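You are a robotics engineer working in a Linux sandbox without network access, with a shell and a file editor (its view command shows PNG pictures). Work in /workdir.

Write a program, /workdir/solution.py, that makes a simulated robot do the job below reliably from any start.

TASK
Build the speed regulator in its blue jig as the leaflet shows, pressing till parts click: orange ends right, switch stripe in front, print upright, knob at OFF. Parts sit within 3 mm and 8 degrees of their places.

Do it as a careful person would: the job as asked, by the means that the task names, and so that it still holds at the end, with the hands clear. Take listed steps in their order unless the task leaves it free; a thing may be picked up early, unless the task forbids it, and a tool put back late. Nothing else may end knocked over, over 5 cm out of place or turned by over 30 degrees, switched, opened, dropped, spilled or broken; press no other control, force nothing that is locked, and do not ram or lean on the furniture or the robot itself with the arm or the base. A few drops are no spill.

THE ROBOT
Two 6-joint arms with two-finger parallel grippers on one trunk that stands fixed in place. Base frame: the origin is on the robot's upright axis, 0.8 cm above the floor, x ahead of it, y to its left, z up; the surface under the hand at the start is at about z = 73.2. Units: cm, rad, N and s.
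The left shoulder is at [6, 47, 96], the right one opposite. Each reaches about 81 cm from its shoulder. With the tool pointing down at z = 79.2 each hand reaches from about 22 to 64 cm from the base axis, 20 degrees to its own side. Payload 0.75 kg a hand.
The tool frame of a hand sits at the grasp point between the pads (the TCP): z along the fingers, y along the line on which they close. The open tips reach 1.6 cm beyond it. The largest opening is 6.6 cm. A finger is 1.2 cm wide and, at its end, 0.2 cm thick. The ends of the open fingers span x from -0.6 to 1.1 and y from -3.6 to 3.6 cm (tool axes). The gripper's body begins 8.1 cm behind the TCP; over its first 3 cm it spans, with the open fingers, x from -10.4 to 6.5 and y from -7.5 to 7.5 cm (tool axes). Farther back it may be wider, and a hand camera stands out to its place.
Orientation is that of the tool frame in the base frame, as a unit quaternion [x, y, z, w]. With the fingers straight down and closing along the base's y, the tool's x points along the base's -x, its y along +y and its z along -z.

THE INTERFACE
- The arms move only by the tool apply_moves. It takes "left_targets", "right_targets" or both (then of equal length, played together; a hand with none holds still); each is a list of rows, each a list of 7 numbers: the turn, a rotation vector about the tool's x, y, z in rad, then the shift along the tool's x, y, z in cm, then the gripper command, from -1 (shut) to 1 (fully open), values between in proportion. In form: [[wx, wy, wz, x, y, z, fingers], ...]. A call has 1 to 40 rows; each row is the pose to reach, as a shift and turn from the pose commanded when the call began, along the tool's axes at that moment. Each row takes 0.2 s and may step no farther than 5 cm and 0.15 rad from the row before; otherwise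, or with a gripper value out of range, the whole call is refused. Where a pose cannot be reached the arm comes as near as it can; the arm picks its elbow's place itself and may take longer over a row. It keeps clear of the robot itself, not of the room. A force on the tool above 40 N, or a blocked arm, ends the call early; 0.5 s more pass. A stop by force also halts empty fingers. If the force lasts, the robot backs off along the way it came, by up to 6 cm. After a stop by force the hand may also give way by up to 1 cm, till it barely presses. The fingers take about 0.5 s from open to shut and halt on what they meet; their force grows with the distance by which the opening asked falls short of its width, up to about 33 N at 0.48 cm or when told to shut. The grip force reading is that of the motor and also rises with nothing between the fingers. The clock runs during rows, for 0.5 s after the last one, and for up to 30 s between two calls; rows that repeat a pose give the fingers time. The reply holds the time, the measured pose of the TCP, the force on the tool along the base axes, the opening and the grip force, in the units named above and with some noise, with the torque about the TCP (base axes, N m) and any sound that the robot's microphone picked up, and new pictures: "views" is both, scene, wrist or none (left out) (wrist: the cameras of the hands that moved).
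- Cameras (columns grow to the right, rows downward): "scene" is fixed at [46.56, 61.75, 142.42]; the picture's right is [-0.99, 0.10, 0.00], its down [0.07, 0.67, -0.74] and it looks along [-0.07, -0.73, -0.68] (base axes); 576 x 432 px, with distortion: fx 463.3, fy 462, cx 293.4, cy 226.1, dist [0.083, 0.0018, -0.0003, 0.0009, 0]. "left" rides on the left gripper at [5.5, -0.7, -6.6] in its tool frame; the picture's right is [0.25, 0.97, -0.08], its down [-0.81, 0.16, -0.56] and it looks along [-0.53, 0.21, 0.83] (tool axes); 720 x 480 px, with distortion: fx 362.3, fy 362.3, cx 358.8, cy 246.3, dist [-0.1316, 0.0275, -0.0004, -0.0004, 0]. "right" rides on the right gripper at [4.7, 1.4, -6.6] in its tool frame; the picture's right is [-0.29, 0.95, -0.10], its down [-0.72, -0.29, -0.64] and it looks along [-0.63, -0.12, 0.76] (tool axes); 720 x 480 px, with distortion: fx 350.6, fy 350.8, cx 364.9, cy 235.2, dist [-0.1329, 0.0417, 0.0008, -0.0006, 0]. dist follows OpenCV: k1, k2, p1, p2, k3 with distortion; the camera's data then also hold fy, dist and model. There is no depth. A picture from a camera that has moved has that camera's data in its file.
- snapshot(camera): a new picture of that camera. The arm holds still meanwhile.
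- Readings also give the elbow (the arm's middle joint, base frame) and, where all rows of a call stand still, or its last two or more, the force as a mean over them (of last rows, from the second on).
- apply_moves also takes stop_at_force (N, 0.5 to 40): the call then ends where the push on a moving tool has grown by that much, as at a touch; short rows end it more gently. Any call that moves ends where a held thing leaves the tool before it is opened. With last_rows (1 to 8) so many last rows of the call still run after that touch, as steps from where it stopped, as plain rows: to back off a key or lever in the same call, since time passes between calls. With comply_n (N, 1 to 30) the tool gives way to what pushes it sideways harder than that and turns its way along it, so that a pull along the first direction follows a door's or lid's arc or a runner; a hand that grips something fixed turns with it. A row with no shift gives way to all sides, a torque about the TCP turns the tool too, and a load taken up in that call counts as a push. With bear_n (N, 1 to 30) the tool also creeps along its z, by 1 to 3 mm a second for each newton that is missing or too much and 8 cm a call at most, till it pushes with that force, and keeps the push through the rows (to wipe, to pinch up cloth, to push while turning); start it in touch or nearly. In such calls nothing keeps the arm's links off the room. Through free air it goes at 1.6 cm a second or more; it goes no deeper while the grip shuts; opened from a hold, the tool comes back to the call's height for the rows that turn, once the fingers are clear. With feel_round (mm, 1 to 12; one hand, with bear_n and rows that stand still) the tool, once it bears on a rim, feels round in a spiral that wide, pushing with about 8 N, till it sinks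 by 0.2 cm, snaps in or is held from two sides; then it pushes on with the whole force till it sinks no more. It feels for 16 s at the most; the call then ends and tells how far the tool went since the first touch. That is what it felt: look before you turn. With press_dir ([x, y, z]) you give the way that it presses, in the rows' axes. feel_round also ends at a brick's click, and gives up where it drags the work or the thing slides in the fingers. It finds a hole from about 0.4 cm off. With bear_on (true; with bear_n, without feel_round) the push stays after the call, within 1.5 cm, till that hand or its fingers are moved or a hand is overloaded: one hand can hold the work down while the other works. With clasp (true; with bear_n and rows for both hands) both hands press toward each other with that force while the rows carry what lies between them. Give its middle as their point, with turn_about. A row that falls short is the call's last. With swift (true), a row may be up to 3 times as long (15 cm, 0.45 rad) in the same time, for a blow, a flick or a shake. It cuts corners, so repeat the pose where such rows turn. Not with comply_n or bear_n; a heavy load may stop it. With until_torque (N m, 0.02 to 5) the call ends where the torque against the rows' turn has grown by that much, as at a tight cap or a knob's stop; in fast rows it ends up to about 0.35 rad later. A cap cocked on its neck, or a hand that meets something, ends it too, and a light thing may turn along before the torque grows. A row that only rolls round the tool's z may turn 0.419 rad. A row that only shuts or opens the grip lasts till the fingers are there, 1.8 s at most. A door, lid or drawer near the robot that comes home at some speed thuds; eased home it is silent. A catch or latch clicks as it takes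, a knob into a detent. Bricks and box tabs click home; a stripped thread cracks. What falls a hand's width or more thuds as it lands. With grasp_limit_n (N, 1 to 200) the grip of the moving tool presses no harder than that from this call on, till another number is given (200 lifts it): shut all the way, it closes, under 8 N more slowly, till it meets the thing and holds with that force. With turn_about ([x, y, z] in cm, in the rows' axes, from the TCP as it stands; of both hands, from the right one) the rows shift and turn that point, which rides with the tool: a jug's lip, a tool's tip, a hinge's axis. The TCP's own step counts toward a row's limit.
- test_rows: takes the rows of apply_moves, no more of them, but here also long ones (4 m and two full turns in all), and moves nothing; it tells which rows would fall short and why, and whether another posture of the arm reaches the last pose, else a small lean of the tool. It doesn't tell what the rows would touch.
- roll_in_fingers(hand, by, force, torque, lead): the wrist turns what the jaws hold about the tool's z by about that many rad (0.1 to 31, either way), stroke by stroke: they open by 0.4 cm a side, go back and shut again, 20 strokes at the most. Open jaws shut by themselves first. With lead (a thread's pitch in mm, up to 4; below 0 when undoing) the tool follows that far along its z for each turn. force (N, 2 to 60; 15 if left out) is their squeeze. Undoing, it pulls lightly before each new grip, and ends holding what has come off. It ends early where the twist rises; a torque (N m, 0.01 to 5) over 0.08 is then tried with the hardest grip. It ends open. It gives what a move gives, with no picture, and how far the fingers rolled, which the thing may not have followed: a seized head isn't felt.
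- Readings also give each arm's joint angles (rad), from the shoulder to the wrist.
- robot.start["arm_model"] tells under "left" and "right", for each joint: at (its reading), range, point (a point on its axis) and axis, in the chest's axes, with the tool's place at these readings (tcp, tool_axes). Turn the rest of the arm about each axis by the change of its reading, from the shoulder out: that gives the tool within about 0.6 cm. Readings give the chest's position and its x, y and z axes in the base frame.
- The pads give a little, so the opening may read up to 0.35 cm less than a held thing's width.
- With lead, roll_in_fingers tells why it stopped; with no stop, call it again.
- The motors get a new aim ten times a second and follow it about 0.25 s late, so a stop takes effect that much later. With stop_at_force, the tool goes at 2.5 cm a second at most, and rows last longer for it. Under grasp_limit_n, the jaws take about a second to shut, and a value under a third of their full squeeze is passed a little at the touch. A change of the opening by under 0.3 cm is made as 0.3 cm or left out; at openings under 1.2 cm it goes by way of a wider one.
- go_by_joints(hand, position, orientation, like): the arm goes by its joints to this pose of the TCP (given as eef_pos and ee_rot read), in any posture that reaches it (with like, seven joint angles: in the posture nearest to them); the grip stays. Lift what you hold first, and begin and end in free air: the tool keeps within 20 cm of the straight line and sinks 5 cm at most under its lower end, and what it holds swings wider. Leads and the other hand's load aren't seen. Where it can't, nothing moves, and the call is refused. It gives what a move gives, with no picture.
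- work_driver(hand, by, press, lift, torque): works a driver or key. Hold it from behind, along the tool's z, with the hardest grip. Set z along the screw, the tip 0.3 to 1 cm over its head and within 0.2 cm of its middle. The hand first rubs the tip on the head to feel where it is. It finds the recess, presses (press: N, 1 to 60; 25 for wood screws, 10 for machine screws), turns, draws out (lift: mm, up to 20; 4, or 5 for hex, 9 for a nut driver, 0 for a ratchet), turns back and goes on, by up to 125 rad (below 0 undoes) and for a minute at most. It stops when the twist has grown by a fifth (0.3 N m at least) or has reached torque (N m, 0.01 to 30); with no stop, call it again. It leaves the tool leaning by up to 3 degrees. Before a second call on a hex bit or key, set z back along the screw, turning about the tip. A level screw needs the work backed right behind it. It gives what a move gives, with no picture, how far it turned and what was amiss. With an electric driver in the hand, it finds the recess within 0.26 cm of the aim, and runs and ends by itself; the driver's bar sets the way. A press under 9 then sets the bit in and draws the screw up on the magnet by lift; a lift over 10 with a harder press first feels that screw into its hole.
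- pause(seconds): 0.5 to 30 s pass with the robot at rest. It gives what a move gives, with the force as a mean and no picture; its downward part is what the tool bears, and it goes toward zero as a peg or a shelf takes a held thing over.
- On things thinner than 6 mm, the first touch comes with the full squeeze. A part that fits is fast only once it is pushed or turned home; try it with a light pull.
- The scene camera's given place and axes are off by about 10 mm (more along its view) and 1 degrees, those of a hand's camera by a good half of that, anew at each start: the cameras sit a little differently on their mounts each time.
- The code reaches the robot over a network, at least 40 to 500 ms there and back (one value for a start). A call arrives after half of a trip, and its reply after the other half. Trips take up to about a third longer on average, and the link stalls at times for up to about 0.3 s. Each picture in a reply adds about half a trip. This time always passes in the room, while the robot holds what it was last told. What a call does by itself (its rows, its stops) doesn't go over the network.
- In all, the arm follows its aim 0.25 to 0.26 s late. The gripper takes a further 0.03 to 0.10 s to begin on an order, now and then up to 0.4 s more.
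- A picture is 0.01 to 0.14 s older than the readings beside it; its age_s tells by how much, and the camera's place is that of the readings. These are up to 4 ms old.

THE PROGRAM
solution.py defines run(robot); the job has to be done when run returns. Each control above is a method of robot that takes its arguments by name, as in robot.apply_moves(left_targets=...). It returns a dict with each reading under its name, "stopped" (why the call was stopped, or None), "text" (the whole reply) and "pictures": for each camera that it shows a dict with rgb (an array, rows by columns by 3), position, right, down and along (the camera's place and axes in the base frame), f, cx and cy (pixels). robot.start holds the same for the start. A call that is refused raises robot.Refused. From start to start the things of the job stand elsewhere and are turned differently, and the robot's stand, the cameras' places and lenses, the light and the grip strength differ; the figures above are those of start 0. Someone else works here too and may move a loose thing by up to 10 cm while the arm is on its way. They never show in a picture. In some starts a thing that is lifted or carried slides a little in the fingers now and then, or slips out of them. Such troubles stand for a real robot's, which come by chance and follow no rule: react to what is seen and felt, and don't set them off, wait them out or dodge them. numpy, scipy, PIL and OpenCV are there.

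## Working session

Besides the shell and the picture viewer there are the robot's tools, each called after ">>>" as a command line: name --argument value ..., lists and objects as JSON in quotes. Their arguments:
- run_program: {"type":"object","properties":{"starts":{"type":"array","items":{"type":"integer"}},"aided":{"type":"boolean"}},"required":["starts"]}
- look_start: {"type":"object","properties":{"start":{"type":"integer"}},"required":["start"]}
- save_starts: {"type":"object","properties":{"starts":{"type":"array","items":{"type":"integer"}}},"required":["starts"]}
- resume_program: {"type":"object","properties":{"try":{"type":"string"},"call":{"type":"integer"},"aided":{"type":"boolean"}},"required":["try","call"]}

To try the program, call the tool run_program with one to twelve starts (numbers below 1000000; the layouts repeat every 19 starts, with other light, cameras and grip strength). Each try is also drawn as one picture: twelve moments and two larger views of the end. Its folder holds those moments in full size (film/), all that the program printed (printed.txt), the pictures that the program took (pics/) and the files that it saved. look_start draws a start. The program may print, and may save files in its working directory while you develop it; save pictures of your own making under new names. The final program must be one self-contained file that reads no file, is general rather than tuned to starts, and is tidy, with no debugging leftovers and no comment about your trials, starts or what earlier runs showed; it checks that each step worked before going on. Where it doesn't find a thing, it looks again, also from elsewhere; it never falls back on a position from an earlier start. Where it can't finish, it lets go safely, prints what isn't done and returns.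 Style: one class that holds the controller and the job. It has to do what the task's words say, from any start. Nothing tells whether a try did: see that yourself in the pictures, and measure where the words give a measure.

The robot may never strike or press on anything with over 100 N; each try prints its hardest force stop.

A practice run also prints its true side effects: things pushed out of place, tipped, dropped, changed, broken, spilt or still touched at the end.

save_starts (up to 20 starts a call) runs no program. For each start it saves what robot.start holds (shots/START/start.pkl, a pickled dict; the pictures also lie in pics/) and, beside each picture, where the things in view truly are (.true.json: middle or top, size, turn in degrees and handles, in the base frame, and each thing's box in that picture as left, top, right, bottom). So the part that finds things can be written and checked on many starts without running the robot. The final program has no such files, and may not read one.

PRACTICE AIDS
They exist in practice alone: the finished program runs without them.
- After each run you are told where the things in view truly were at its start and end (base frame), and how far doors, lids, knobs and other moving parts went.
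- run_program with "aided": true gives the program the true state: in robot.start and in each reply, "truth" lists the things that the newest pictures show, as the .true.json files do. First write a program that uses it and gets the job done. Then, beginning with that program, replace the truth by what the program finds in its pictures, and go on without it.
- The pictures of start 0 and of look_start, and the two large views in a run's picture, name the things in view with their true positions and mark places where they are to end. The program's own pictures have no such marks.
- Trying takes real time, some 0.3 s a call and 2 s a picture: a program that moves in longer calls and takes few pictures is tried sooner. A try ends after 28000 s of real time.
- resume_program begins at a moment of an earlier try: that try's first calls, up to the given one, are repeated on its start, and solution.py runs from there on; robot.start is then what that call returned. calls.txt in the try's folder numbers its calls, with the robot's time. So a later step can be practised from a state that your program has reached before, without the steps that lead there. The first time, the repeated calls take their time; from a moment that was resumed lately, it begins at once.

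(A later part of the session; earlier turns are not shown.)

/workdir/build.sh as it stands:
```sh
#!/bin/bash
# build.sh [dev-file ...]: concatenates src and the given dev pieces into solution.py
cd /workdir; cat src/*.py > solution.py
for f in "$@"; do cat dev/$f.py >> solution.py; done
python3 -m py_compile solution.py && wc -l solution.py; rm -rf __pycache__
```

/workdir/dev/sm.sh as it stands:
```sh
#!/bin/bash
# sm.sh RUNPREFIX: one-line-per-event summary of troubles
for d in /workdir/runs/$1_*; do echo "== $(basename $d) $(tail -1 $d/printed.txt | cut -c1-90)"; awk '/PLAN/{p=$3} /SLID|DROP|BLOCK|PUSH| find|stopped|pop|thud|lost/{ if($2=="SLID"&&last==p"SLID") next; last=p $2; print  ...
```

>>> run_program --starts '[336,337,338,339,340,341,342,343,344,345,346,347]' --aided false

```text
start 336: the program ran to its end; ended at 603 s after 302 calls; force stops 0; side effects: none; picture: runs/033_start336/film.png
truly, at the start (base frame, cm): regulator backplate middle [59.7, 22.8, 76.4], turned -85.0 degrees; circuit board middle [54.8, -21.4, 75.4], turned 101.0 degrees; yellow capacitor middle [35.8, -0.1, 75.3], turned -80.0 degrees; red capacitor middle [37.2, -24.2, 75.4], turned -124.0 degrees; blue capacitor middle [38.9, -6.9, 75.5], turned -130.0 degrees; rotary switch middle [47.6, -25.7, 76.5], turned -108.0 degrees; regulator cover middle [44.2, 22.4, 75.7], turned 82.0 degrees; regulator knob middle [42.3, -30.4, 75.4], turned -115.0 degrees
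truly, at the end (base frame, cm): regulator backplate middle [51.6, 1.4, 76.3], turned -96.0 degrees; rotary switch middle [51.7, 1.4, 78.4], turned -96.0 degrees; regulator cover middle [51.6, 1.4, 77.8], turned -96.0 degrees; regulator knob middle [51.7, 1.4, 80.1], turned -97.0 degrees
The speed regulator is built.
real 622 cpu 50 clicks 6

start 337: the program ran to its end; ended at 819 s after 434 calls; force stops 0; side effects: none; picture: runs/033_start337/film.png
truly, at the start (base frame, cm): regulator backplate middle [66.0, 11.3, 76.9], turned 61.0 degrees; circuit board middle [55.8, 17.8, 75.8], turned 123.0 degrees; yellow capacitor middle [37.7, -10.6, 75.7], turned -65.0 degrees; red capacitor middle [58.6, -35.1, 75.8], turned -66.0 degrees; blue capacitor middle [44.9, -12.8, 75.9], turned -77.0 degrees; rotary switch middle [51.4, -22.3, 76.9], turned -57.0 degrees; regulator cover middle [59.5, -24.4, 76.1], turned -102.0 degrees; regulator knob middle [34.8, -21.9, 75.8], turned -58.0 degrees
truly, at the end (base frame, cm): regulator backplate middle [55.0, -4.8, 76.7], turned -101.0 degrees; circuit board middle [55.0, -4.7, 77.5], turned -101.0 degrees; yellow capacitor middle [55.7, -1.1, 77.6], turned 80.0 degrees; blue capacitor middle [54.6, -6.9, 77.8], turned -101.0 degrees; regulator cover middle [55.0, -4.8, 78.2], turned -101.0 degrees; regulator knob middle [55.0, -4.7, 80.5], turned -102.0 degrees
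The speed regulator is built.
real 810 cpu 64 clicks 6

start 338: the program ran to its end; ended at 667 s after 327 calls; force stops 0; side effects: none; picture: runs/033_start338/film.png
truly, at the start (base frame, cm): regulator backplate middle [55.2, -30.2, 75.4], turned 98.0 degrees; circuit board middle [63.2, 13.0, 76.7], turned -101.0 degrees; yellow capacitor middle [31.4, -4.8, 75.4], turned -120.0 degrees; red capacitor middle [38.4, -18.9, 75.5], turned -109.0 degrees; blue capacitor middle [48.0, -30.9, 75.6], turned 78.0 degrees; rotary switch middle [37.8, -31.4, 76.6], turned -121.0 degrees; regulator cover middle [41.0, 5.4, 75.8], turned 90.0 degrees; regulator knob middle [38.6, -24.9, 75.5], turned -120.0 degrees
truly, at the end (base frame, cm): regulator backplate middle [52.5, -5.2, 76.4], turned -101.0 degrees; circuit board middle [52.5, -5.2, 77.2], turned -101.0 degrees; yellow capacitor middle [53.2, -1.5, 77.3], turned 79.0 degrees; blue capacitor middle [52.1, -7.3, 77.5], turned 78.0 degrees; regulator cover middle [52.5, -5.2, 77.9], turned -101.0 degrees; regulator knob middle [52.5, -5.2, 80.2], turned -102.0 degrees
The speed regulator is built.
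real 690 cpu 60 clicks 6

start 339: the program ran to its end; ended at 626 s after 333 calls; force stops 0; side effects: none; picture: runs/033_start339/film.png
truly, at the start (base frame, cm): regulator backplate middle [50.1, -27.0, 75.4], turned -101.0 degrees; circuit board middle [63.4, 11.9, 76.5], turned -111.0 degrees; yellow capacitor middle [43.7, -8.3, 75.4], turned -95.0 degrees; red capacitor middle [44.5, -35.3, 75.5], turned 81.0 degrees; blue capacitor middle [57.2, -29.6, 75.6], turned -94.0 degrees; rotary switch middle [33.8, -36.7, 76.6], turned -138.0 degrees; regulator cover middle [47.3, 8.6, 75.8], turned -136.0 degrees; regulator knob middle [37.5, -10.5, 75.5], turned -82.0 degrees
truly, at the end (base frame, cm): regulator backplate middle [52.1, -7.2, 76.4], turned -104.0 degrees; circuit board middle [52.0, -7.2, 77.2], turned -104.0 degrees; blue capacitor middle [51.5, -9.3, 77.5], turned -104.0 degrees; regulator cover middle [52.1, -7.2, 77.9], turned -104.0 degrees; regulator knob middle [52.0, -7.2, 80.2], turned -101.0 degrees
The speed regulator is built.
real 642 cpu 62 clicks 6

start 340: the program ran to its end; ended at 843 s after 390 calls; force stops 0; side effects: none; picture: runs/033_start340/film.png
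truly, at the start (base frame, cm): regulator backplate middle [57.8, 29.4, 75.5], turned 82.0 degrees; circuit board middle [64.4, -5.6, 74.4], turned 68.0 degrees; yellow capacitor middle [44.2, -7.3, 74.2], turned -123.0 degrees; red capacitor middle [60.3, -14.2, 74.3], turned 75.0 degrees; blue capacitor middle [59.1, -24.6, 74.4], turned 97.0 degrees; rotary switch middle [41.2, -21.2, 75.5], turned -65.0 degrees; regulator cover middle [38.2, 25.2, 74.7], turned -72.0 degrees; regulator knob middle [36.6, 1.4, 74.3], turned -77.0 degrees
truly, at the end (base frame, cm): regulator backplate middle [54.0, 8.4, 75.3], turned -85.0 degrees; regulator cover middle [54.0, 8.4, 76.8], turned -85.0 degrees; regulator knob middle [54.1, 8.4, 79.0], turned -87.0 degrees
The speed regulator is built.
real 777 cpu 62 clicks 6

start 341: the program ran to its end; ended at 849 s after 437 calls; force stops 0; side effects: none; picture: runs/033_start341/film.png
truly, at the start (base frame, cm): regulator backplate middle [58.3, 27.1, 75.4], turned 102.0 degrees; circuit board middle [63.2, -14.0, 74.3], turned -104.0 degrees; yellow capacitor middle [36.4, -1.2, 74.2], turned 116.0 degrees; red capacitor middle [44.9, -9.1, 74.3], turned 94.0 degrees; blue capacitor middle [51.5, -22.7, 74.4], turned -80.0 degrees; rotary switch middle [45.5, -25.1, 75.4], turned -102.0 degrees; regulator cover middle [41.1, 15.2, 74.6], turned 72.0 degrees; regulator knob middle [59.1, -25.0, 74.3], turned -113.0 degrees
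truly, at the end (base frame, cm): regulator backplate middle [52.6, 6.5, 75.2], turned -90.0 degrees; regulator cover middle [52.6, 6.5, 76.7], turned -90.0 degrees; regulator knob middle [52.6, 6.5, 79.0], turned -89.0 degrees
The speed regulator is built.
real 800 cpu 73 clicks 6

start 342: the program ran to its end; ended at 839 s after 389 calls; force stops 0; side effects: none; picture: runs/033_start342/film.png
truly, at the start (base frame, cm): regulator backplate middle [60.2, 21.3, 75.2], turned 80.0 degrees; circuit board middle [56.5, -15.7, 74.1], turned -116.0 degrees; yellow capacitor middle [34.0, -6.1, 74.0], turned -88.0 degrees; red capacitor middle [38.5, -13.0, 74.1], turned 60.0 degrees; blue capacitor middle [46.4, -32.3, 74.2], turned -65.0 degrees; rotary switch middle [37.7, -20.7, 75.2], turned -95.0 degrees; regulator cover middle [40.8, 21.1, 74.4], turned 73.0 degrees; regulator knob middle [48.1, -10.0, 74.1], turned -79.0 degrees
truly, at the end (base frame, cm): regulator backplate middle [51.9, 3.1, 75.0], turned -94.0 degrees; rotary switch middle [51.9, 3.0, 77.1], turned -94.0 degrees; regulator cover middle [51.9, 3.1, 76.5], turned -94.0 degrees; regulator knob middle [51.9, 3.0, 78.8], turned -95.0 degrees
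The speed regulator is built.
real 788 cpu 57 clicks 6

start 343: the program ran to its end; ended at 576 s after 289 calls; force stops 0; side effects: none; picture: runs/033_start343/film.png
truly, at the start (base frame, cm): regulator backplate middle [41.4, 36.6, 75.4], turned -94.0 degrees; circuit board middle [53.1, 34.5, 76.7], turned -86.0 degrees; yellow capacitor middle [46.0, -1.6, 75.3], turned -95.0 degrees; red capacitor middle [60.1, -13.2, 75.4], turned 111.0 degrees; blue capacitor middle [44.4, -7.1, 75.5], turned 98.0 degrees; rotary switch middle [56.4, -16.6, 76.6], turned -32.0 degrees; regulator cover middle [55.2, -4.0, 75.8], turned -92.0 degrees; regulator knob middle [37.7, -4.3, 75.4], turned -75.0 degrees
truly, at the end (base frame, cm): regulator backplate middle [51.3, 13.0, 76.4], turned -80.0 degrees; regulator cover middle [51.3, 13.0, 77.9], turned -80.0 degrees; regulator knob middle [51.3, 13.0, 80.1], turned -79.0 degrees
The speed regulator is built.
real 566 cpu 53 clicks 6

start 344: the program ran to its end; ended at 707 s after 332 calls; force stops 0; side effects: none; picture: runs/033_start344/film.png
truly, at the start (base frame, cm): regulator backplate middle [52.5, 37.6, 75.0], turned 93.0 degrees; circuit board middle [58.8, -1.4, 73.9], turned -72.0 degrees; yellow capacitor middle [37.2, 3.6, 73.8], turned 73.0 degrees; red capacitor middle [42.5, 10.0, 73.9], turned 119.0 degrees; blue capacitor middle [57.3, -11.1, 74.0], turned -65.0 degrees; rotary switch middle [52.9, -15.5, 75.0], turned -104.0 degrees; regulator cover middle [36.4, 28.5, 74.2], turned 60.0 degrees; regulator knob middle [65.0, -18.2, 73.9], turned -88.0 degrees; regulator leaflet middle [76.6, 28.2, 86.3], turned -79.0 degrees
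truly, at the end (base frame, cm): regulator backplate middle [51.8, 16.3, 74.8], turned -76.0 degrees; regulator cover middle [51.8, 16.3, 76.3], turned -76.0 degrees; regulator knob middle [51.8, 16.3, 78.6], turned -75.0 degrees
The speed regulator is built.
real 671 cpu 57 clicks 6

start 345: the program ran to its end; ended at 723 s after 337 calls; force stops 0; side effects: none; picture: runs/033_start345/film.png
truly, at the start (base frame, cm): regulator backplate middle [33.9, 15.1, 74.8], turned -67.0 degrees; circuit board middle [58.1, 29.3, 75.9], turned -99.0 degrees; yellow capacitor middle [36.9, -9.1, 74.8], turned 116.0 degrees; red capacitor middle [42.6, -10.1, 74.9], turned 90.0 degrees; blue capacitor middle [43.5, 0.4, 75.0], turned -61.0 degrees; rotary switch middle [37.9, -14.0, 76.0], turned -57.0 degrees; regulator cover middle [57.5, -10.5, 75.2], turned -87.0 degrees; regulator knob middle [67.9, -18.8, 74.9], turned -72.0 degrees; regulator leaflet middle [80.2, 11.1, 87.3], turned -72.0 degrees
truly, at the end (base frame, cm): regulator backplate middle [52.0, 10.5, 75.8], turned -85.0 degrees; regulator cover middle [52.0, 10.5, 77.3], turned -85.0 degrees; regulator knob middle [52.1, 10.4, 79.6], turned -84.0 degrees
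The speed regulator is built.
real 707 cpu 63 clicks 6

start 346: the program ran to its end; ended at 730 s after 405 calls; force stops 0; side effects: none; picture: runs/033_start346/film.png
truly, at the start (base frame, cm): regulator backplate middle [39.7, 19.0, 74.0], turned -60.0 degrees; circuit board middle [60.2, 22.8, 75.3], turned -91.0 degrees; yellow capacitor middle [48.3, -8.5, 73.9], turned -125.0 degrees; red capacitor middle [65.8, -16.6, 74.0], turned 84.0 degrees; blue capacitor middle [32.6, -11.8, 74.1], turned -120.0 degrees; rotary switch middle [51.6, -26.7, 75.2], turned -100.0 degrees; regulator cover middle [55.4, -12.5, 74.4], turned -96.0 degrees; regulator knob middle [40.6, -11.4, 74.0], turned -65.0 degrees
truly, at the end (base frame, cm): regulator backplate middle [52.7, 3.0, 75.0], turned -91.0 degrees; regulator cover middle [52.7, 3.0, 76.5], turned -91.0 degrees; regulator knob middle [52.8, 2.9, 78.7], turned -91.0 degrees
The speed regulator is built.
real 718 cpu 61 clicks 6

start 347: the program ran to its end; ended at 574 s after 311 calls; force stops 0; side effects: none; picture: runs/033_start347/film.png
truly, at the start (base frame, cm): regulator backplate middle [53.4, 35.2, 75.5], turned 108.0 degrees; circuit board middle [44.7, 37.7, 74.4], turned 102.0 degrees; yellow capacitor middle [37.7, 7.0, 74.3], turned -100.0 degrees; red capacitor middle [57.3, -12.2, 74.4], turned 102.0 degrees; blue capacitor middle [35.1, -4.4, 74.5], turned -83.0 degrees; rotary switch middle [47.8, -18.0, 75.5], turned -70.0 degrees; regulator cover middle [53.5, -2.4, 74.7], turned -76.0 degrees; regulator knob middle [43.7, 6.2, 74.4], turned -87.0 degrees; regulator leaflet middle [74.8, 20.8, 86.8], turned -92.0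 degrees
truly, at the end (base frame, cm): regulator backplate middle [49.5, 13.4, 75.3], turned -79.0 degrees; regulator cover middle [49.5, 13.4, 76.8], turned -79.0 degrees; regulator knob middle [49.5, 13.4, 79.1], turned -79.0 degrees
The speed regulator is built.
real 574 cpu 54 clicks 6
```

```bash
cd /workdir; dev/sm.sh 033 10 | grep -v 'find.*False' | cut -c1-110
```

```text
== 033_start336 real 622 cpu 50 clicks 6
red: 151    !! None {'heard': 'pop'} w 1.88
red: 155 PUSH red capacitor left lean 15
== 033_start337 real 810 cpu 64 clicks 6
blue: 288   SLID 0.45 [-.2 1.6 .1][.08 -.02 -.42] -> [.2 .8 -.0][-.13 .03 -.10]
blue: 312   SLID 0.66 [.1 .4 .2][.03 -.00 -.40] -> [.2 .4 .2][-.02 .01 -.33]
== 033_start338 real 690 cpu 60 clicks 6
backplate: 26  find backpl True 0.83 at[60.90 -34.01 .77] up[.00 .00 1.00] z[.00 -.00] yaw 98
blue: 180   SLID 0.56 [-.2 1.9 .1][-.06 .01 -.15] -> [.0 .7 .0][-.10 .01 -.06]
== 033_start339 real 642 cpu 62 clicks 6
board: 50  find board True 0.48 at[64.39 13.72 2.06] up[-.12 .00 .99] z[-.04 -.11] yaw -108
board: 52  find board True 0.58 at[63.03 12.75 1.89] up[-.13 -.00 .99] z[-.04 -.12] yaw -110
board: 62   SLID 0.21 [-3.7 3.3 .4][-.10 .07 .68] -> [.0 .0 .0][.00 .00 .00]
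blue: 186   SLID 0.42 [-.0 .7 1.1][-.03 .02 -.22] -> [.1 .4 .2][-.10 .03 -.07]
knob: 289   SLID 0.79 [.6 -.4 -4.5][.03 .01 -.08] -> [.2 -.2 -4.4][.04 -.03 -.02]
== 033_start340 real 777 cpu 62 clicks 6
yellow: 104   SLID 0.06 [.0 -.0 -.0][.00 -.00 -.00] -> [.0 .0 .0][.00 .00 .00]
red: 164  find red ca True 0.81 at[29.15 -11.27 .45] up[-1.00 -.00 .00] z[.45 -.90] yaw -64
blue: 239   SLID 0.09 [-.0 .3 .0][-.02 -.01 .01] -> [.0 .0 .0][-.00 .00 .00]
== 033_start341 real 800 cpu 73 clicks 6
blue: 217   SLID 0.47 [-.9 -.6 .1][-.01 -.02 -.25] -> [-.1 -.3 -.0][.04 -.00 -.01]
switch: 293   SLID 0.41 [.5 -3.1 -.7][.19 .03 .03] -> [.2 -1.7 -.2][.15 .02 -.02]
knob: 396   SLID 0.76 [.3 -.0 3.8][-.01 -.01 -.03] -> [.1 .0 3.7][-.02 -.01 -.01]
== 033_start342 real 788 cpu 57 clicks 6
board: 87  find board True 0.62 at[52.29 -12.13 .95] up[.00 .00 1.00] z[.00 .00] yaw -123
== 033_start343 real 566 cpu 53 clicks 6
== 033_start344 real 671 cpu 57 clicks 6
== 033_start345 real 707 cpu 63 clicks 6
blue: 156   SLID 0.39 [-1.0 -4.4 -.0][.01 .00 -.28] -> [-.2 -.7 .0][.10 .01 -.04]
blue: 159    !! stopped in row 8 (left hand): the held thing left the tool; the commanded pose is now the meas
blue: 159   descend x1 BLOCKED [.13 -.14 .31]
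blue: 161   DROPPED blue capacitor
blue: 163  find blue c True 0.85 at[43.18 7.09 .96] up[.00 -.00 1.00] z[.00 -.00] yaw 144
switch: 200   SLID 0.57 [.3 -.1 -.1][.12 .01 -.09] -> [.2 -.2 .0][.10 .01 .01]
== 033_start346 real 718 cpu 61 clicks 6
== 033_start347 real 574 cpu 54 clicks 6
```

```bash
cd /workdir && ./build.sh && wc -l solution.py && awk 'length>120' solution.py && sed -n 1,420p solution.py
```

```text
1946 solution.py
1946 solution.py
import itertools
from types import SimpleNamespace as Record

import cv2
import numpy as np
from scipy.spatial.transform import Rotation

# ---------------------------------------------------------------- poses (4 x 4, cm)

UP = np.array([0.0, 0.0, 1.0])


def pose(turn=(0, 0, 0), shift=(0, 0, 0)):
    T = np.eye(4)
    T[:3, :3] = cv2.Rodrigues(np.array(turn, float))[0]
    T[:3, 3] = shift
    return T


def slide(x=0.0, y=0.0, z=0.0):
    return pose(shift=(x, y, z))


def spin(x=0.0, y=0.0, z=0.0):
    return pose(turn=(x, y, z))


def inv(T):
    U = np.eye(4)
    U[:3, :3] = T[:3, :3].T
    U[:3, 3] = -U[:3, :3] @ T[:3, 3]
    return U


def to_pose(six):
    return pose(six[:3], six[3:6])


def to_six(T):
    return np.concatenate([cv2.Rodrigues(T[:3, :3])[0][:, 0], T[:3, 3]])


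def carry(T, points):
    return np.asarray(points, float) @ T[:3, :3].T + T[:3, 3]


def norm(v):
    return np.sqrt(np.sum(np.square(v), axis=-1))


def unit(v):
    return v / np.maximum(norm(v), 1e-12)[..., None]


def yaw_of(T):
    return np.arctan2(T[1, 0] - T[0, 1], T[0, 0] + T[1, 1])


def tilt_of(T):
    return np.arccos(np.clip(T[2, 2], -1, 1))


def adjoint(T):
    """Maps a small motion in the frame T to the same motion in T's parent frame."""
    A = np.zeros((6, 6))
    A[:3, :3] = A[3:, 3:] = T[:3, :3]
    x, y, z = T[:3, 3]
    A[3:, :3] = np.array([[0, -z, y], [z, 0, -x], [-y, x, 0]]) @ T[:3, :3]
    return A


def certainty(turn, shift):
    """Information matrix of a pose known to these standard deviations (rad, cm)."""
    return np.diag(np.concatenate([np.ones(3) * turn, np.ones(3) * shift]) ** -2.0)


# ---------------------------------------------------------------- solids

def loft(rings, colour, rounding=0.0, lines="all"):
    """Convex solid through rings of corners; lines tells which edges to look for: all, rim or none."""
    rings = np.array(rings, float)
    m, n = rings.shape[:2]
    corners = rings.reshape(-1, 3)
    faces = [list(range(n)), list(range((m - 1) * n, m * n))]
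    edges = []
    for j, i in itertools.product(range(m), range(n)):
        a, b = j * n + i, j * n + (i + 1) % n
        edges.append((a, b, 2 + a - n if j else 0, 2 + a if j < m - 1 else 1))
        if j < m - 1:
            faces.append([a, b, b + n, a + n])
            edges.append((b, b + n, 2 + a, 2 + b))
    planes = []
    for face in faces:
        p = corners[face]
        normal = unit(np.cross(p, np.roll(p, -1, 0)).sum(0))
        normal *= np.sign(normal @ (p.mean(0) - corners.mean(0)))
        planes.append([*normal, normal @ p.mean(0)])
    return Record(corners=corners, edges=np.array(edges), planes=np.array(planes),
                  colour=colour, rounding=rounding, lines=lines)


def ring(x, y, half_x, half_y, z):
    return [(x + i * half_x, y + j * half_y, z) for i, j in ((-1, -1), (1, -1), (1, 1), (-1, 1))]


def block(x, y, half_x, half_y, low, high, colour, bevel=(0, 0, 0), **style):
    """A box; bevel cuts (x, y) off its top on the side that the sign names, down to that depth."""
    cut_x, cut_y, depth = bevel
    rings = [ring(x, y, half_x, half_y, low), ring(x, y, half_x, half_y, high - depth)]
    if depth:
        rings.append(ring(x - cut_x / 2, y - cut_y / 2, half_x - abs(cut_x) / 2, half_y - abs(cut_y) / 2, high))
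    return loft(rings, colour, **style)


def drum(x, y, profile, colour, sides=24, **style):
    a = np.arange(sides) * 2 * np.pi / sides
    return loft([np.stack([x + r * np.cos(a), y + r * np.sin(a), 0 * a + z], 1) for r, z in profile],
                colour, **style)


def shape(solids):
    """Joins solids into one rigid shape with common corner, face and edge tables."""
    corner_at = np.cumsum([0] + [len(s.corners) for s in solids])
    face_at = np.cumsum([0] + [len(s.planes) for s in solids])
    lined = [k for k, s in enumerate(solids) if s.lines != "none"]
    return Record(
        solids=solids, corner_at=corner_at, face_at=face_at,
        corners=np.vstack([s.corners for s in solids]),
        planes=np.vstack([s.planes for s in solids]),
        colours=np.vstack([np.tile(s.colour, (len(s.planes), 1)) for s in solids]).astype(float),
        edges=np.vstack([solids[k].edges + np.repeat([corner_at[k], face_at[k]], 2) for k in lined]),
        creases=np.concatenate([np.full(len(solids[k].edges), solids[k].lines == "all") for k in lined]),
        rounding=np.concatenate([np.full(len(solids[k].edges), solids[k].rounding) for k in lined]))


# ---------------------------------------------------------------- the jig, the parts and the hand
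# A part's frame: x toward the orange end, y toward the far side, z up from its foot.

TABLE, DARK, WHITE, GREY = (113, 157, 146), (66, 70, 74), (212, 213, 215), (128, 139, 146)
ORANGE, YELLOW, RED, BLUE = (215, 125, 68), (219, 196, 72), (188, 84, 88), (66, 110, 181)
JIG_BLUE, GREEN, BRASS, STEEL = (80, 127, 178), (68, 116, 82), (152, 137, 76), (172, 190, 182)
IVORY, BLACK = (248, 249, 238), (45, 45, 45)
SIDES = (-1, 1)
ALONG, ACROSS = np.eye(3)[:2]
RACK_HEIGHT = 1.2                       # a flat part may lie on a rack
TIP = np.array([0.32, 0.0, 1.6])        # middle of the fingers' ends in the tool frame


def mark(x, y, half_x, half_y, z, colour, lines="none"):
    return block(x, y, half_x, half_y, z, z + 0.02, colour, lines=lines)


def finger_section(side, opening, z):
    k = (TIP[2] - z) / 4
    front, back = 0.82 + 0.8 * k, -0.187 - 1.422 * k
    inner, outer = side * (opening / 2 + 0.01 + 0.389 * k), side * (opening / 2 + 0.17 + 1.747 * k)
    return [(front, inner, z), (front, outer, z), (back, outer, z), (back, inner, z)]


def fingers(opening):
    blades = [loft([finger_section(s, opening, z) for z in (-6, TIP[2])], BLACK, lines="rim") for s in SIDES]
    roots = [block(0, s * (opening / 2 + 3.6), 1.8, 1.9, -7, -3, BLACK, lines="none") for s in SIDES]
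    return shape(blades + roots)


def jig_solids():
    solids = [block(0, 0, 8, 4.6, 0, 1, JIG_BLUE, rounding=0.2), mark(7, 0, 0.6, 1.2, 1, ORANGE, "all")]
    for i in SIDES:
        solids.append(block(5.555 * i, 0, 0.305, 2, 1, 1.7, WHITE, (-0.15 * i, 0, 0.23)))
        for j in SIDES:
            solids.append(block(4 * i, 3.155 * j, 0.8, 0.305, 1, 1.7, WHITE, (0, -0.15 * j, 0.23)))
            solids.append(drum(7.1 * i, 3.6 * j, [(0.45, 1), (0.45, 1.25)], STEEL, 6, lines="none"))
    return solids


def backplate_solids():
    solids = [block(0, 0, 5.2, 2.8, 0, 0.55, DARK, lines="rim"), mark(5.05, 0, 0.13, 1.6, 1.02, ORANGE, "all")]
    for i in SIDES:
        solids.append(block(4.89 * i, 0, 0.31, 2.8, 0.55, 1.02, DARK))
        solids.append(block(0, 2.54 * i, 4.58, 0.26, 0.55, 1.02, DARK))
        solids.append(block(4.72 * i, 0, 0.143, 1.6, 1.02, 1.55, ORANGE if i > 0 else DARK, (0.135 * i, 0, 0.27)))
        solids += [block(3.41 * i, 2.375 * j, 0.7, 0.097, 1.02, 1.55, DARK, (0, 0.12 * j, 0.27)) for j in SIDES]
    return solids + [drum(x, 1.73, [(0.195, 0.55), (0.195, 1.14), (0.1, 1.26)], WHITE, 12, lines="rim")
                     for x in (-3, 1.2)]


def board_solids():
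    solids = [block(0, 0, 4.45, 2.15, 0, 0.2, GREEN), block(3.8, 0, 0.5, 1.1, 0.2, 1.79, ORANGE, rounding=0.08)]
    solids += [drum(x, 1.725, [(0.26, 0.2), (0.26, 0.202)], DARK, 12) for x in (-3, 1.2)]
    for i in SIDES:
        solids.append(drum(3.8, 0.55 * i, [(0.3, 1.79), (0.3, 1.9)], STEEL, 6, lines="none"))
        for x, half, colour in ((-3.7, 0.39, YELLOW), (-2.3, 0.49, RED), (0, 1.04, WHITE), (2.2, 0.59, BLUE)):
            solids.append(block(x + i * (half + 0.085), 0, 0.085, 1.21, 0.2, 0.6, colour, (-0.075 * i, 0, 0.145)))
            solids.append(block(x, 1.125 * i, half, 0.085, 0.2, 0.6, colour, (0, -0.075 * i, 0.145)))
    return solids


def capacitor_solids(half, height, colour, ink):
    return [block(0, 0, half, 1, 0, height, colour, rounding=0.07), mark(0, 0, 0.6 * half, 0.42, height, ink)]


def switch_solids():
    return [block(0, 0, 1, 1, 0, 1.62, GREY, rounding=0.13), mark(0, -0.775, 0.7, 0.19, 1.62, WHITE, "all"),
            drum(0, 0, [(0.5, 1.62), (0.5, 2.19)], BRASS, 16),
            drum(0, 0, [(0.295, 2.19), (0.295, 3.9), (0.21, 4)], STEEL, 16, lines="rim")]


def cover_solids():
    ink = (190, 190, 185)
    digits = [mark(x, y, 0.2, 0.28, 2.38, ink) for x, y in ((-1.5, 1.5), (0, 2.13), (1.5, 1.5), (2.13, 0))]
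    words = [mark(-2.55, 0, 0.7, 0.22, 2.38, (212, 185, 180)), mark(-3.6, -1.95, 1.07, 0.17, 2.38, ink),
             mark(3.8, -1.95, 0.75, 0.28, 2.38, ink)]
    return [block(0, 0, 5.2, 2.8, 0, 2.38, IVORY), drum(0, 0, [(0.6, 2.38), (0.6, 2.385)], DARK, 20), *digits, *words]


def knob_solids():
    return [drum(0, 0, [(1.4, 0), (1.4, 1.6), (1.3, 1.7)], (57, 60, 62), 48, lines="rim"),
            drum(0, 0, [(1.3, 1.69), (1.3, 1.702)], (70, 74, 80), 48), mark(-0.785, 0, 0.595, 0.148, 1.7, WHITE, "all")]


def rack(length):
    """The rack for a flat part of this length, with room for either lying a little off the other."""
    posts = [block(i * (length / 2 + 1.1), 0, 1, 2, 0, RACK_HEIGHT - 0.05, GREY) for i in SIDES]
    return shape([block(0, 0, length / 2, 1.3, 0, 0.4, GREY), *posts])


def grip(axis, width, height, floor, x=0.0, cost=0.0):
    """A way to hold a part: the closing line, the middle of the hold and the lowest place for a finger."""
    return Record(axis=axis, width=width, middle=np.array([x, 0.0, height]), floor=floor, cost=cost)


def kind(name, solids, turns=2, sides=(), rolls=(), either_way=False, clicks=True, **fitting):
    """A kind of thing; turns tells in how many headings its outline is the same.

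    It may topple onto sides, each with its span of headings. After rolls (quarter turns about its x)
    it looks much the same but for the print on its top.
    A part goes on the thing named base, with its foot at seat. Coming from above it meets the guides
    when it is entry above that. Fingertips, parted by straddle, press it home at the height push."""
    form = shape(solids)
    size = np.ptp(solids[0].corners, axis=0)
    small = size.max() < 4
    return Record(name=name, form=form, turns=turns, either_way=either_way, clicks=clicks, size=size, small=small,
                  height=form.corners[:, 2].max(), radius=norm(form.corners[:, :2]).max(), racked=not clicks,
                  faces=[(np.eye(4), 2 * np.pi / (turns if small else 1)), *sides],
                  rolls=[slide(z=size[2] / 2) @ spin(x=k * np.pi / 2) @ slide(z=size[2 - k % 2] / 2 - size[2])
                         for k in rolls], **fitting)


def capacitor(name, half, height, x, colour, ink):
    return kind(name + " capacitor", capacitor_solids(half, height, colour, ink), either_way=True,
                sides=[(spin(y=np.pi / 2), np.pi), (spin(x=np.pi / 2), np.pi)], rolls=(0, 2, 1, 3),
                base="board", seat=slide(x, 0, 0.2), entry=0.4, push=height, straddle=0,
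                grips=[grip(ACROSS, 2.0, 0.65 * height, 0.58), grip(ALONG, 2 * half, height - 0.3, height - 0.8),
                       grip(UP, height, height / 2, 0)])


# The leaflet leans back from its foot line, which is its x axis.
LEAFLET = shape([loft([ring(0, 9.7, 21, 9.7, 0), ring(0, 13.6, 21, 0.3, 26.5)], WHITE, lines="rim")])
JIG = kind("jig", jig_solids(), base=None)
PARTS = [
    kind("backplate", backplate_solids(), clicks=False, base="jig", seat=slide(z=1), entry=0.7, push=0.55, straddle=0,
         grips=[*(grip(ACROSS, 5.6, 0.6, 0.2, x, cost=abs(x) / 2) for x in (0, -1.7, 1.7, -3.6, 3.6)),
                *(grip(ALONG, 0.62, 0.85, 0.52, 4.89 * i, cost=3) for i in SIDES)]),
    kind("board", board_solids(), clicks=False, base="backplate", seat=slide(z=0.68), entry=0.87, push=0.2, straddle=0,
         grips=[grip(ACROSS, 2.2, 1.1, 0.6, 3.8), grip(ALONG, 1.0, 1.3, 0.8, 3.8, cost=0.5),
                *(grip(ACROSS, 2.42, 0.45, 0.22, x, cost=3 - x / 4) for x in (0, -2.3, -3.7))]),
    capacitor("yellow", 0.35, 1.5, -3.7, YELLOW, (185, 165, 62)),
    capacitor("red", 0.45, 1.7, -2.3, RED, (203, 128, 130)),
    capacitor("blue", 0.55, 1.9, 2.2, BLUE, (112, 142, 196)),
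    kind("switch", switch_solids(), turns=4, sides=[(spin(y=np.pi / 2), 2 * np.pi), (spin(y=1.85), 2 * np.pi)],
         base="board", seat=slide(z=0.2), entry=0.4, push=1.64, straddle=1.3,
         grips=[grip(ACROSS, 2.0, 1.05, 0.6), grip(ALONG, 2.0, 1.05, 0.6)]),
    kind("cover", cover_solids(), base="backplate", seat=slide(z=1.02), entry=0.55, push=2.4, straddle=2,
         grips=[grip(ACROSS, 5.6, 1.4, 0.7, x, abs(x) / 2) for x in (0, -2, 2, -3.6, 3.6)]),
    kind("knob", knob_solids(), turns=36, sides=[(spin(y=np.pi / 2), np.pi)], rolls=(0, 2),
         base="switch", seat=slide(z=2.8), entry=1.2, push=1.72, straddle=1.3,
         grips=[*(grip(spin(z=k * np.pi / 12)[:3, 0], 2.8, 0.95, 0.35) for k in range(12)), grip(UP, 1.7, 0.85, 0)]),
]


# ---------------------------------------------------------------- fitting shapes to pictures
# The controller adds to each view: camera (its pose in the base frame), up (in its axes),
# table (the table's tone among the colours above) and blinds (the bodies that only hide others).

# Log colour as brightness and two hue axes; shading is less certain than hue, so it counts less.
TONE_AXES = np.array([[0.33, 0.34, 0.33], [0.9, -0.9, 0.0], [0.5, 0.5, -1.0]], np.float32)
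SHADOW = 0.65                           # the table beside a thing may be darker by this much


def tone(rgb):
    return np.log(np.asarray(rgb, np.float32) + 25) @ TONE_AXES.T


def as_view(picture):
    rgb = np.asarray(picture["rgb"])[..., :3].astype(np.float32)
    given = np.eye(4)
    given[:3, :3] = Rotation.from_matrix(
        np.array([picture["right"], picture["down"], picture["along"]]).T).as_matrix()
    given[:3, 3] = picture["position"]
    view = Record(rgb=rgb, given=given, blurred={}, size=np.array(rgb.shape[1::-1]),
                  f=np.array([picture["f"], picture.get("fy", picture["f"])]),
                  centre=np.array([picture["cx"], picture["cy"]]),
                  dist=np.array(picture.get("dist", np.zeros(5)), float))
    view.ground = table_tone(view)
    return view


def blurred(view, sigma):
    if sigma not in view.blurred:
        view.blurred[sigma] = cv2.GaussianBlur(view.rgb, (0, 0), sigma)
    return view.blurred[sigma]


def pixels(view, rays):
    """Pixels of rays (x / z, y / z in the camera's frame)."""
    k1, k2, p1, p2, k3 = view.dist
    x, y = rays[..., 0], rays[..., 1]
    r = np.minimum(x * x + y * y, 3.0)
    return np.stack([x * k + 2 * p1 * x * y + p2 * (r + 2 * x * x),
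                     y * k + p1 * (r + 2 * y * y) + 2 * p2 * x * y], -1) * view.f + view.centre


def rays_at(view, uv):
    uv = np.asarray(uv, float)
    rays = (uv - view.centre) / view.f
    for _ in range(12):
        rays = rays + (uv - pixels(view, rays)) / view.f
    return rays


def rays_to(points):
    return points[..., :2] / np.maximum(points[..., 2:], 0.05)


def in_picture(view, rays, margin=3):
    uv = pixels(view, rays)
    return ((uv > margin) & (uv < view.size - 1 - margin)).all(-1)


def colours_at(view, rays, sigma=0.5):
    uv = pixels(view, rays).astype(np.float32)
    flat = uv.reshape(len(uv), -1, 2)
    return cv2.remap(blurred(view, sigma), flat, None, cv2.INTER_LINEAR,
                     borderMode=cv2.BORDER_REPLICATE).reshape(*uv.shape[:-1], 3)


def smooth_terms(rays):
    x, y = rays[..., 0], rays[..., 1]
    return np.stack([1 + 0 * x, x, y, x * x, x * y, y * y], -1).astype(np.float32)


def table_tone(view):
    """The bare table's tone, which varies smoothly over a picture, as factors of smooth_terms."""
    rays = rays_at(view, np.stack(np.meshgrid(*(np.arange(6, n, 12) for n in view.size)), -1))
    tones, terms = tone(colours_at(view, rays, 2.0)).reshape(-1, 3), smooth_terms(rays).reshape(-1, 6)
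    factors = np.zeros((6, 3), np.float32)
    factors[0] = tone(TABLE)
    factors[0] = np.median([factors[0], *tones[(np.abs(tones - factors[0]) < (0.45, 0.16, 0.25)).all(1)]], axis=0)
    tones, level, factors = tones - factors[0], factors, 0 * factors
    for reach in (0.25, 0.18, 0.12, 0.1):
        bare = norm((tones - terms @ factors) * (1, 2, 2)) < reach
        factors = np.linalg.solve(terms[bare].T @ terms[bare] + 3 * np.eye(6), terms[bare].T @ tones[bare])
    return np.float32(level + factors)


def cast(rays, bodies):
    """The first body and face that each ray meets; bodies are (shape, pose in the camera)."""
    depth = np.full(len(rays), np.inf)
    owner, face = np.full(len(rays), -1), np.zeros(len(rays), int)
    x, y = rays.T
    lines = np.stack([x, y, np.ones(len(rays))])
    for b, (form, T) in enumerate(bodies):
        normals = form.planes[:, :3] @ T[:3, :3].T
        offsets = form.planes[:, 3] + normals @ T[:3, 3]
        seen = rays_to(carry(T, form.corners))
        low = np.minimum.reduceat(seen, form.corner_at[:-1])
        high = np.maximum.reduceat(seen, form.corner_at[:-1])
        near = (x >= low[:, :1]) & (x <= high[:, :1]) & (y >= low[:, 1:]) & (y <= high[:, 1:])
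        for k in np.flatnonzero(near.any(1)):
            i = np.flatnonzero(near[k])
            own = slice(form.face_at[k], form.face_at[k + 1])
            slope = normals[own] @ lines[:, i] + 1e-15
            t = offsets[own, None] / slope
            entries = np.where(slope < 0, t, -np.inf)
            enter = entries.max(0)
            hit = (enter < np.where(slope > 0, t, np.inf).min(0)) & (enter > 0) & (enter < depth[i])
            i = i[hit]
            depth[i], owner[i], face[i] = enter[hit], b, own.start + entries[:, hit].argmax(0)
    return owner, face


def shades(view, owner, face, bodies):
    """Expected tone, against the table's, of what rays meet: faces look the darker the less they face upward."""
    tones = np.zeros((len(owner), 3), np.float32)
    for b, (form, T) in enumerate(bodies):
        f = face[owner == b]
        aside = 1 - np.maximum(form.planes[f, :3] @ (T[:3, :3].T @ view.up), -0.2)
        tones[owner == b] = tone(form.colours[f] * (1 - aside[:, None] * (0.42, 0.39, 0.43))) - view.table
    return tones


def outline(view, form, T, others=(), spacing=3.0, most=900):
    """Points on the visible edges of a shape, with the colour step expected across each."""
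    f = view.f[0]
    eye = inv(T)[:3, 3]
    normals = form.planes[:, :3]
    facing = normals @ eye > form.planes[:, 3]
    a, b, left, right = form.edges.T
    creased = form.creases & ((normals[left] * normals[right]).sum(1) < 0.88)
    rim = facing[left] != facing[right]
    ahead = carry(T, form.corners)
    seen = rays_to(ahead)
    length = norm(seen[a] - seen[b]) * f * (rim | (creased & facing[left]))
    length *= np.minimum(ahead[a, 2], ahead[b, 2]) > 0.5
    total = np.cumsum(length)
    spacing = max(spacing, total[-1] / (2 * most))
    marks = np.arange(spacing / 2, total[-1], spacing)
    e = np.searchsorted(total, marks)
    back = (total[e] - marks) / length[e]
```

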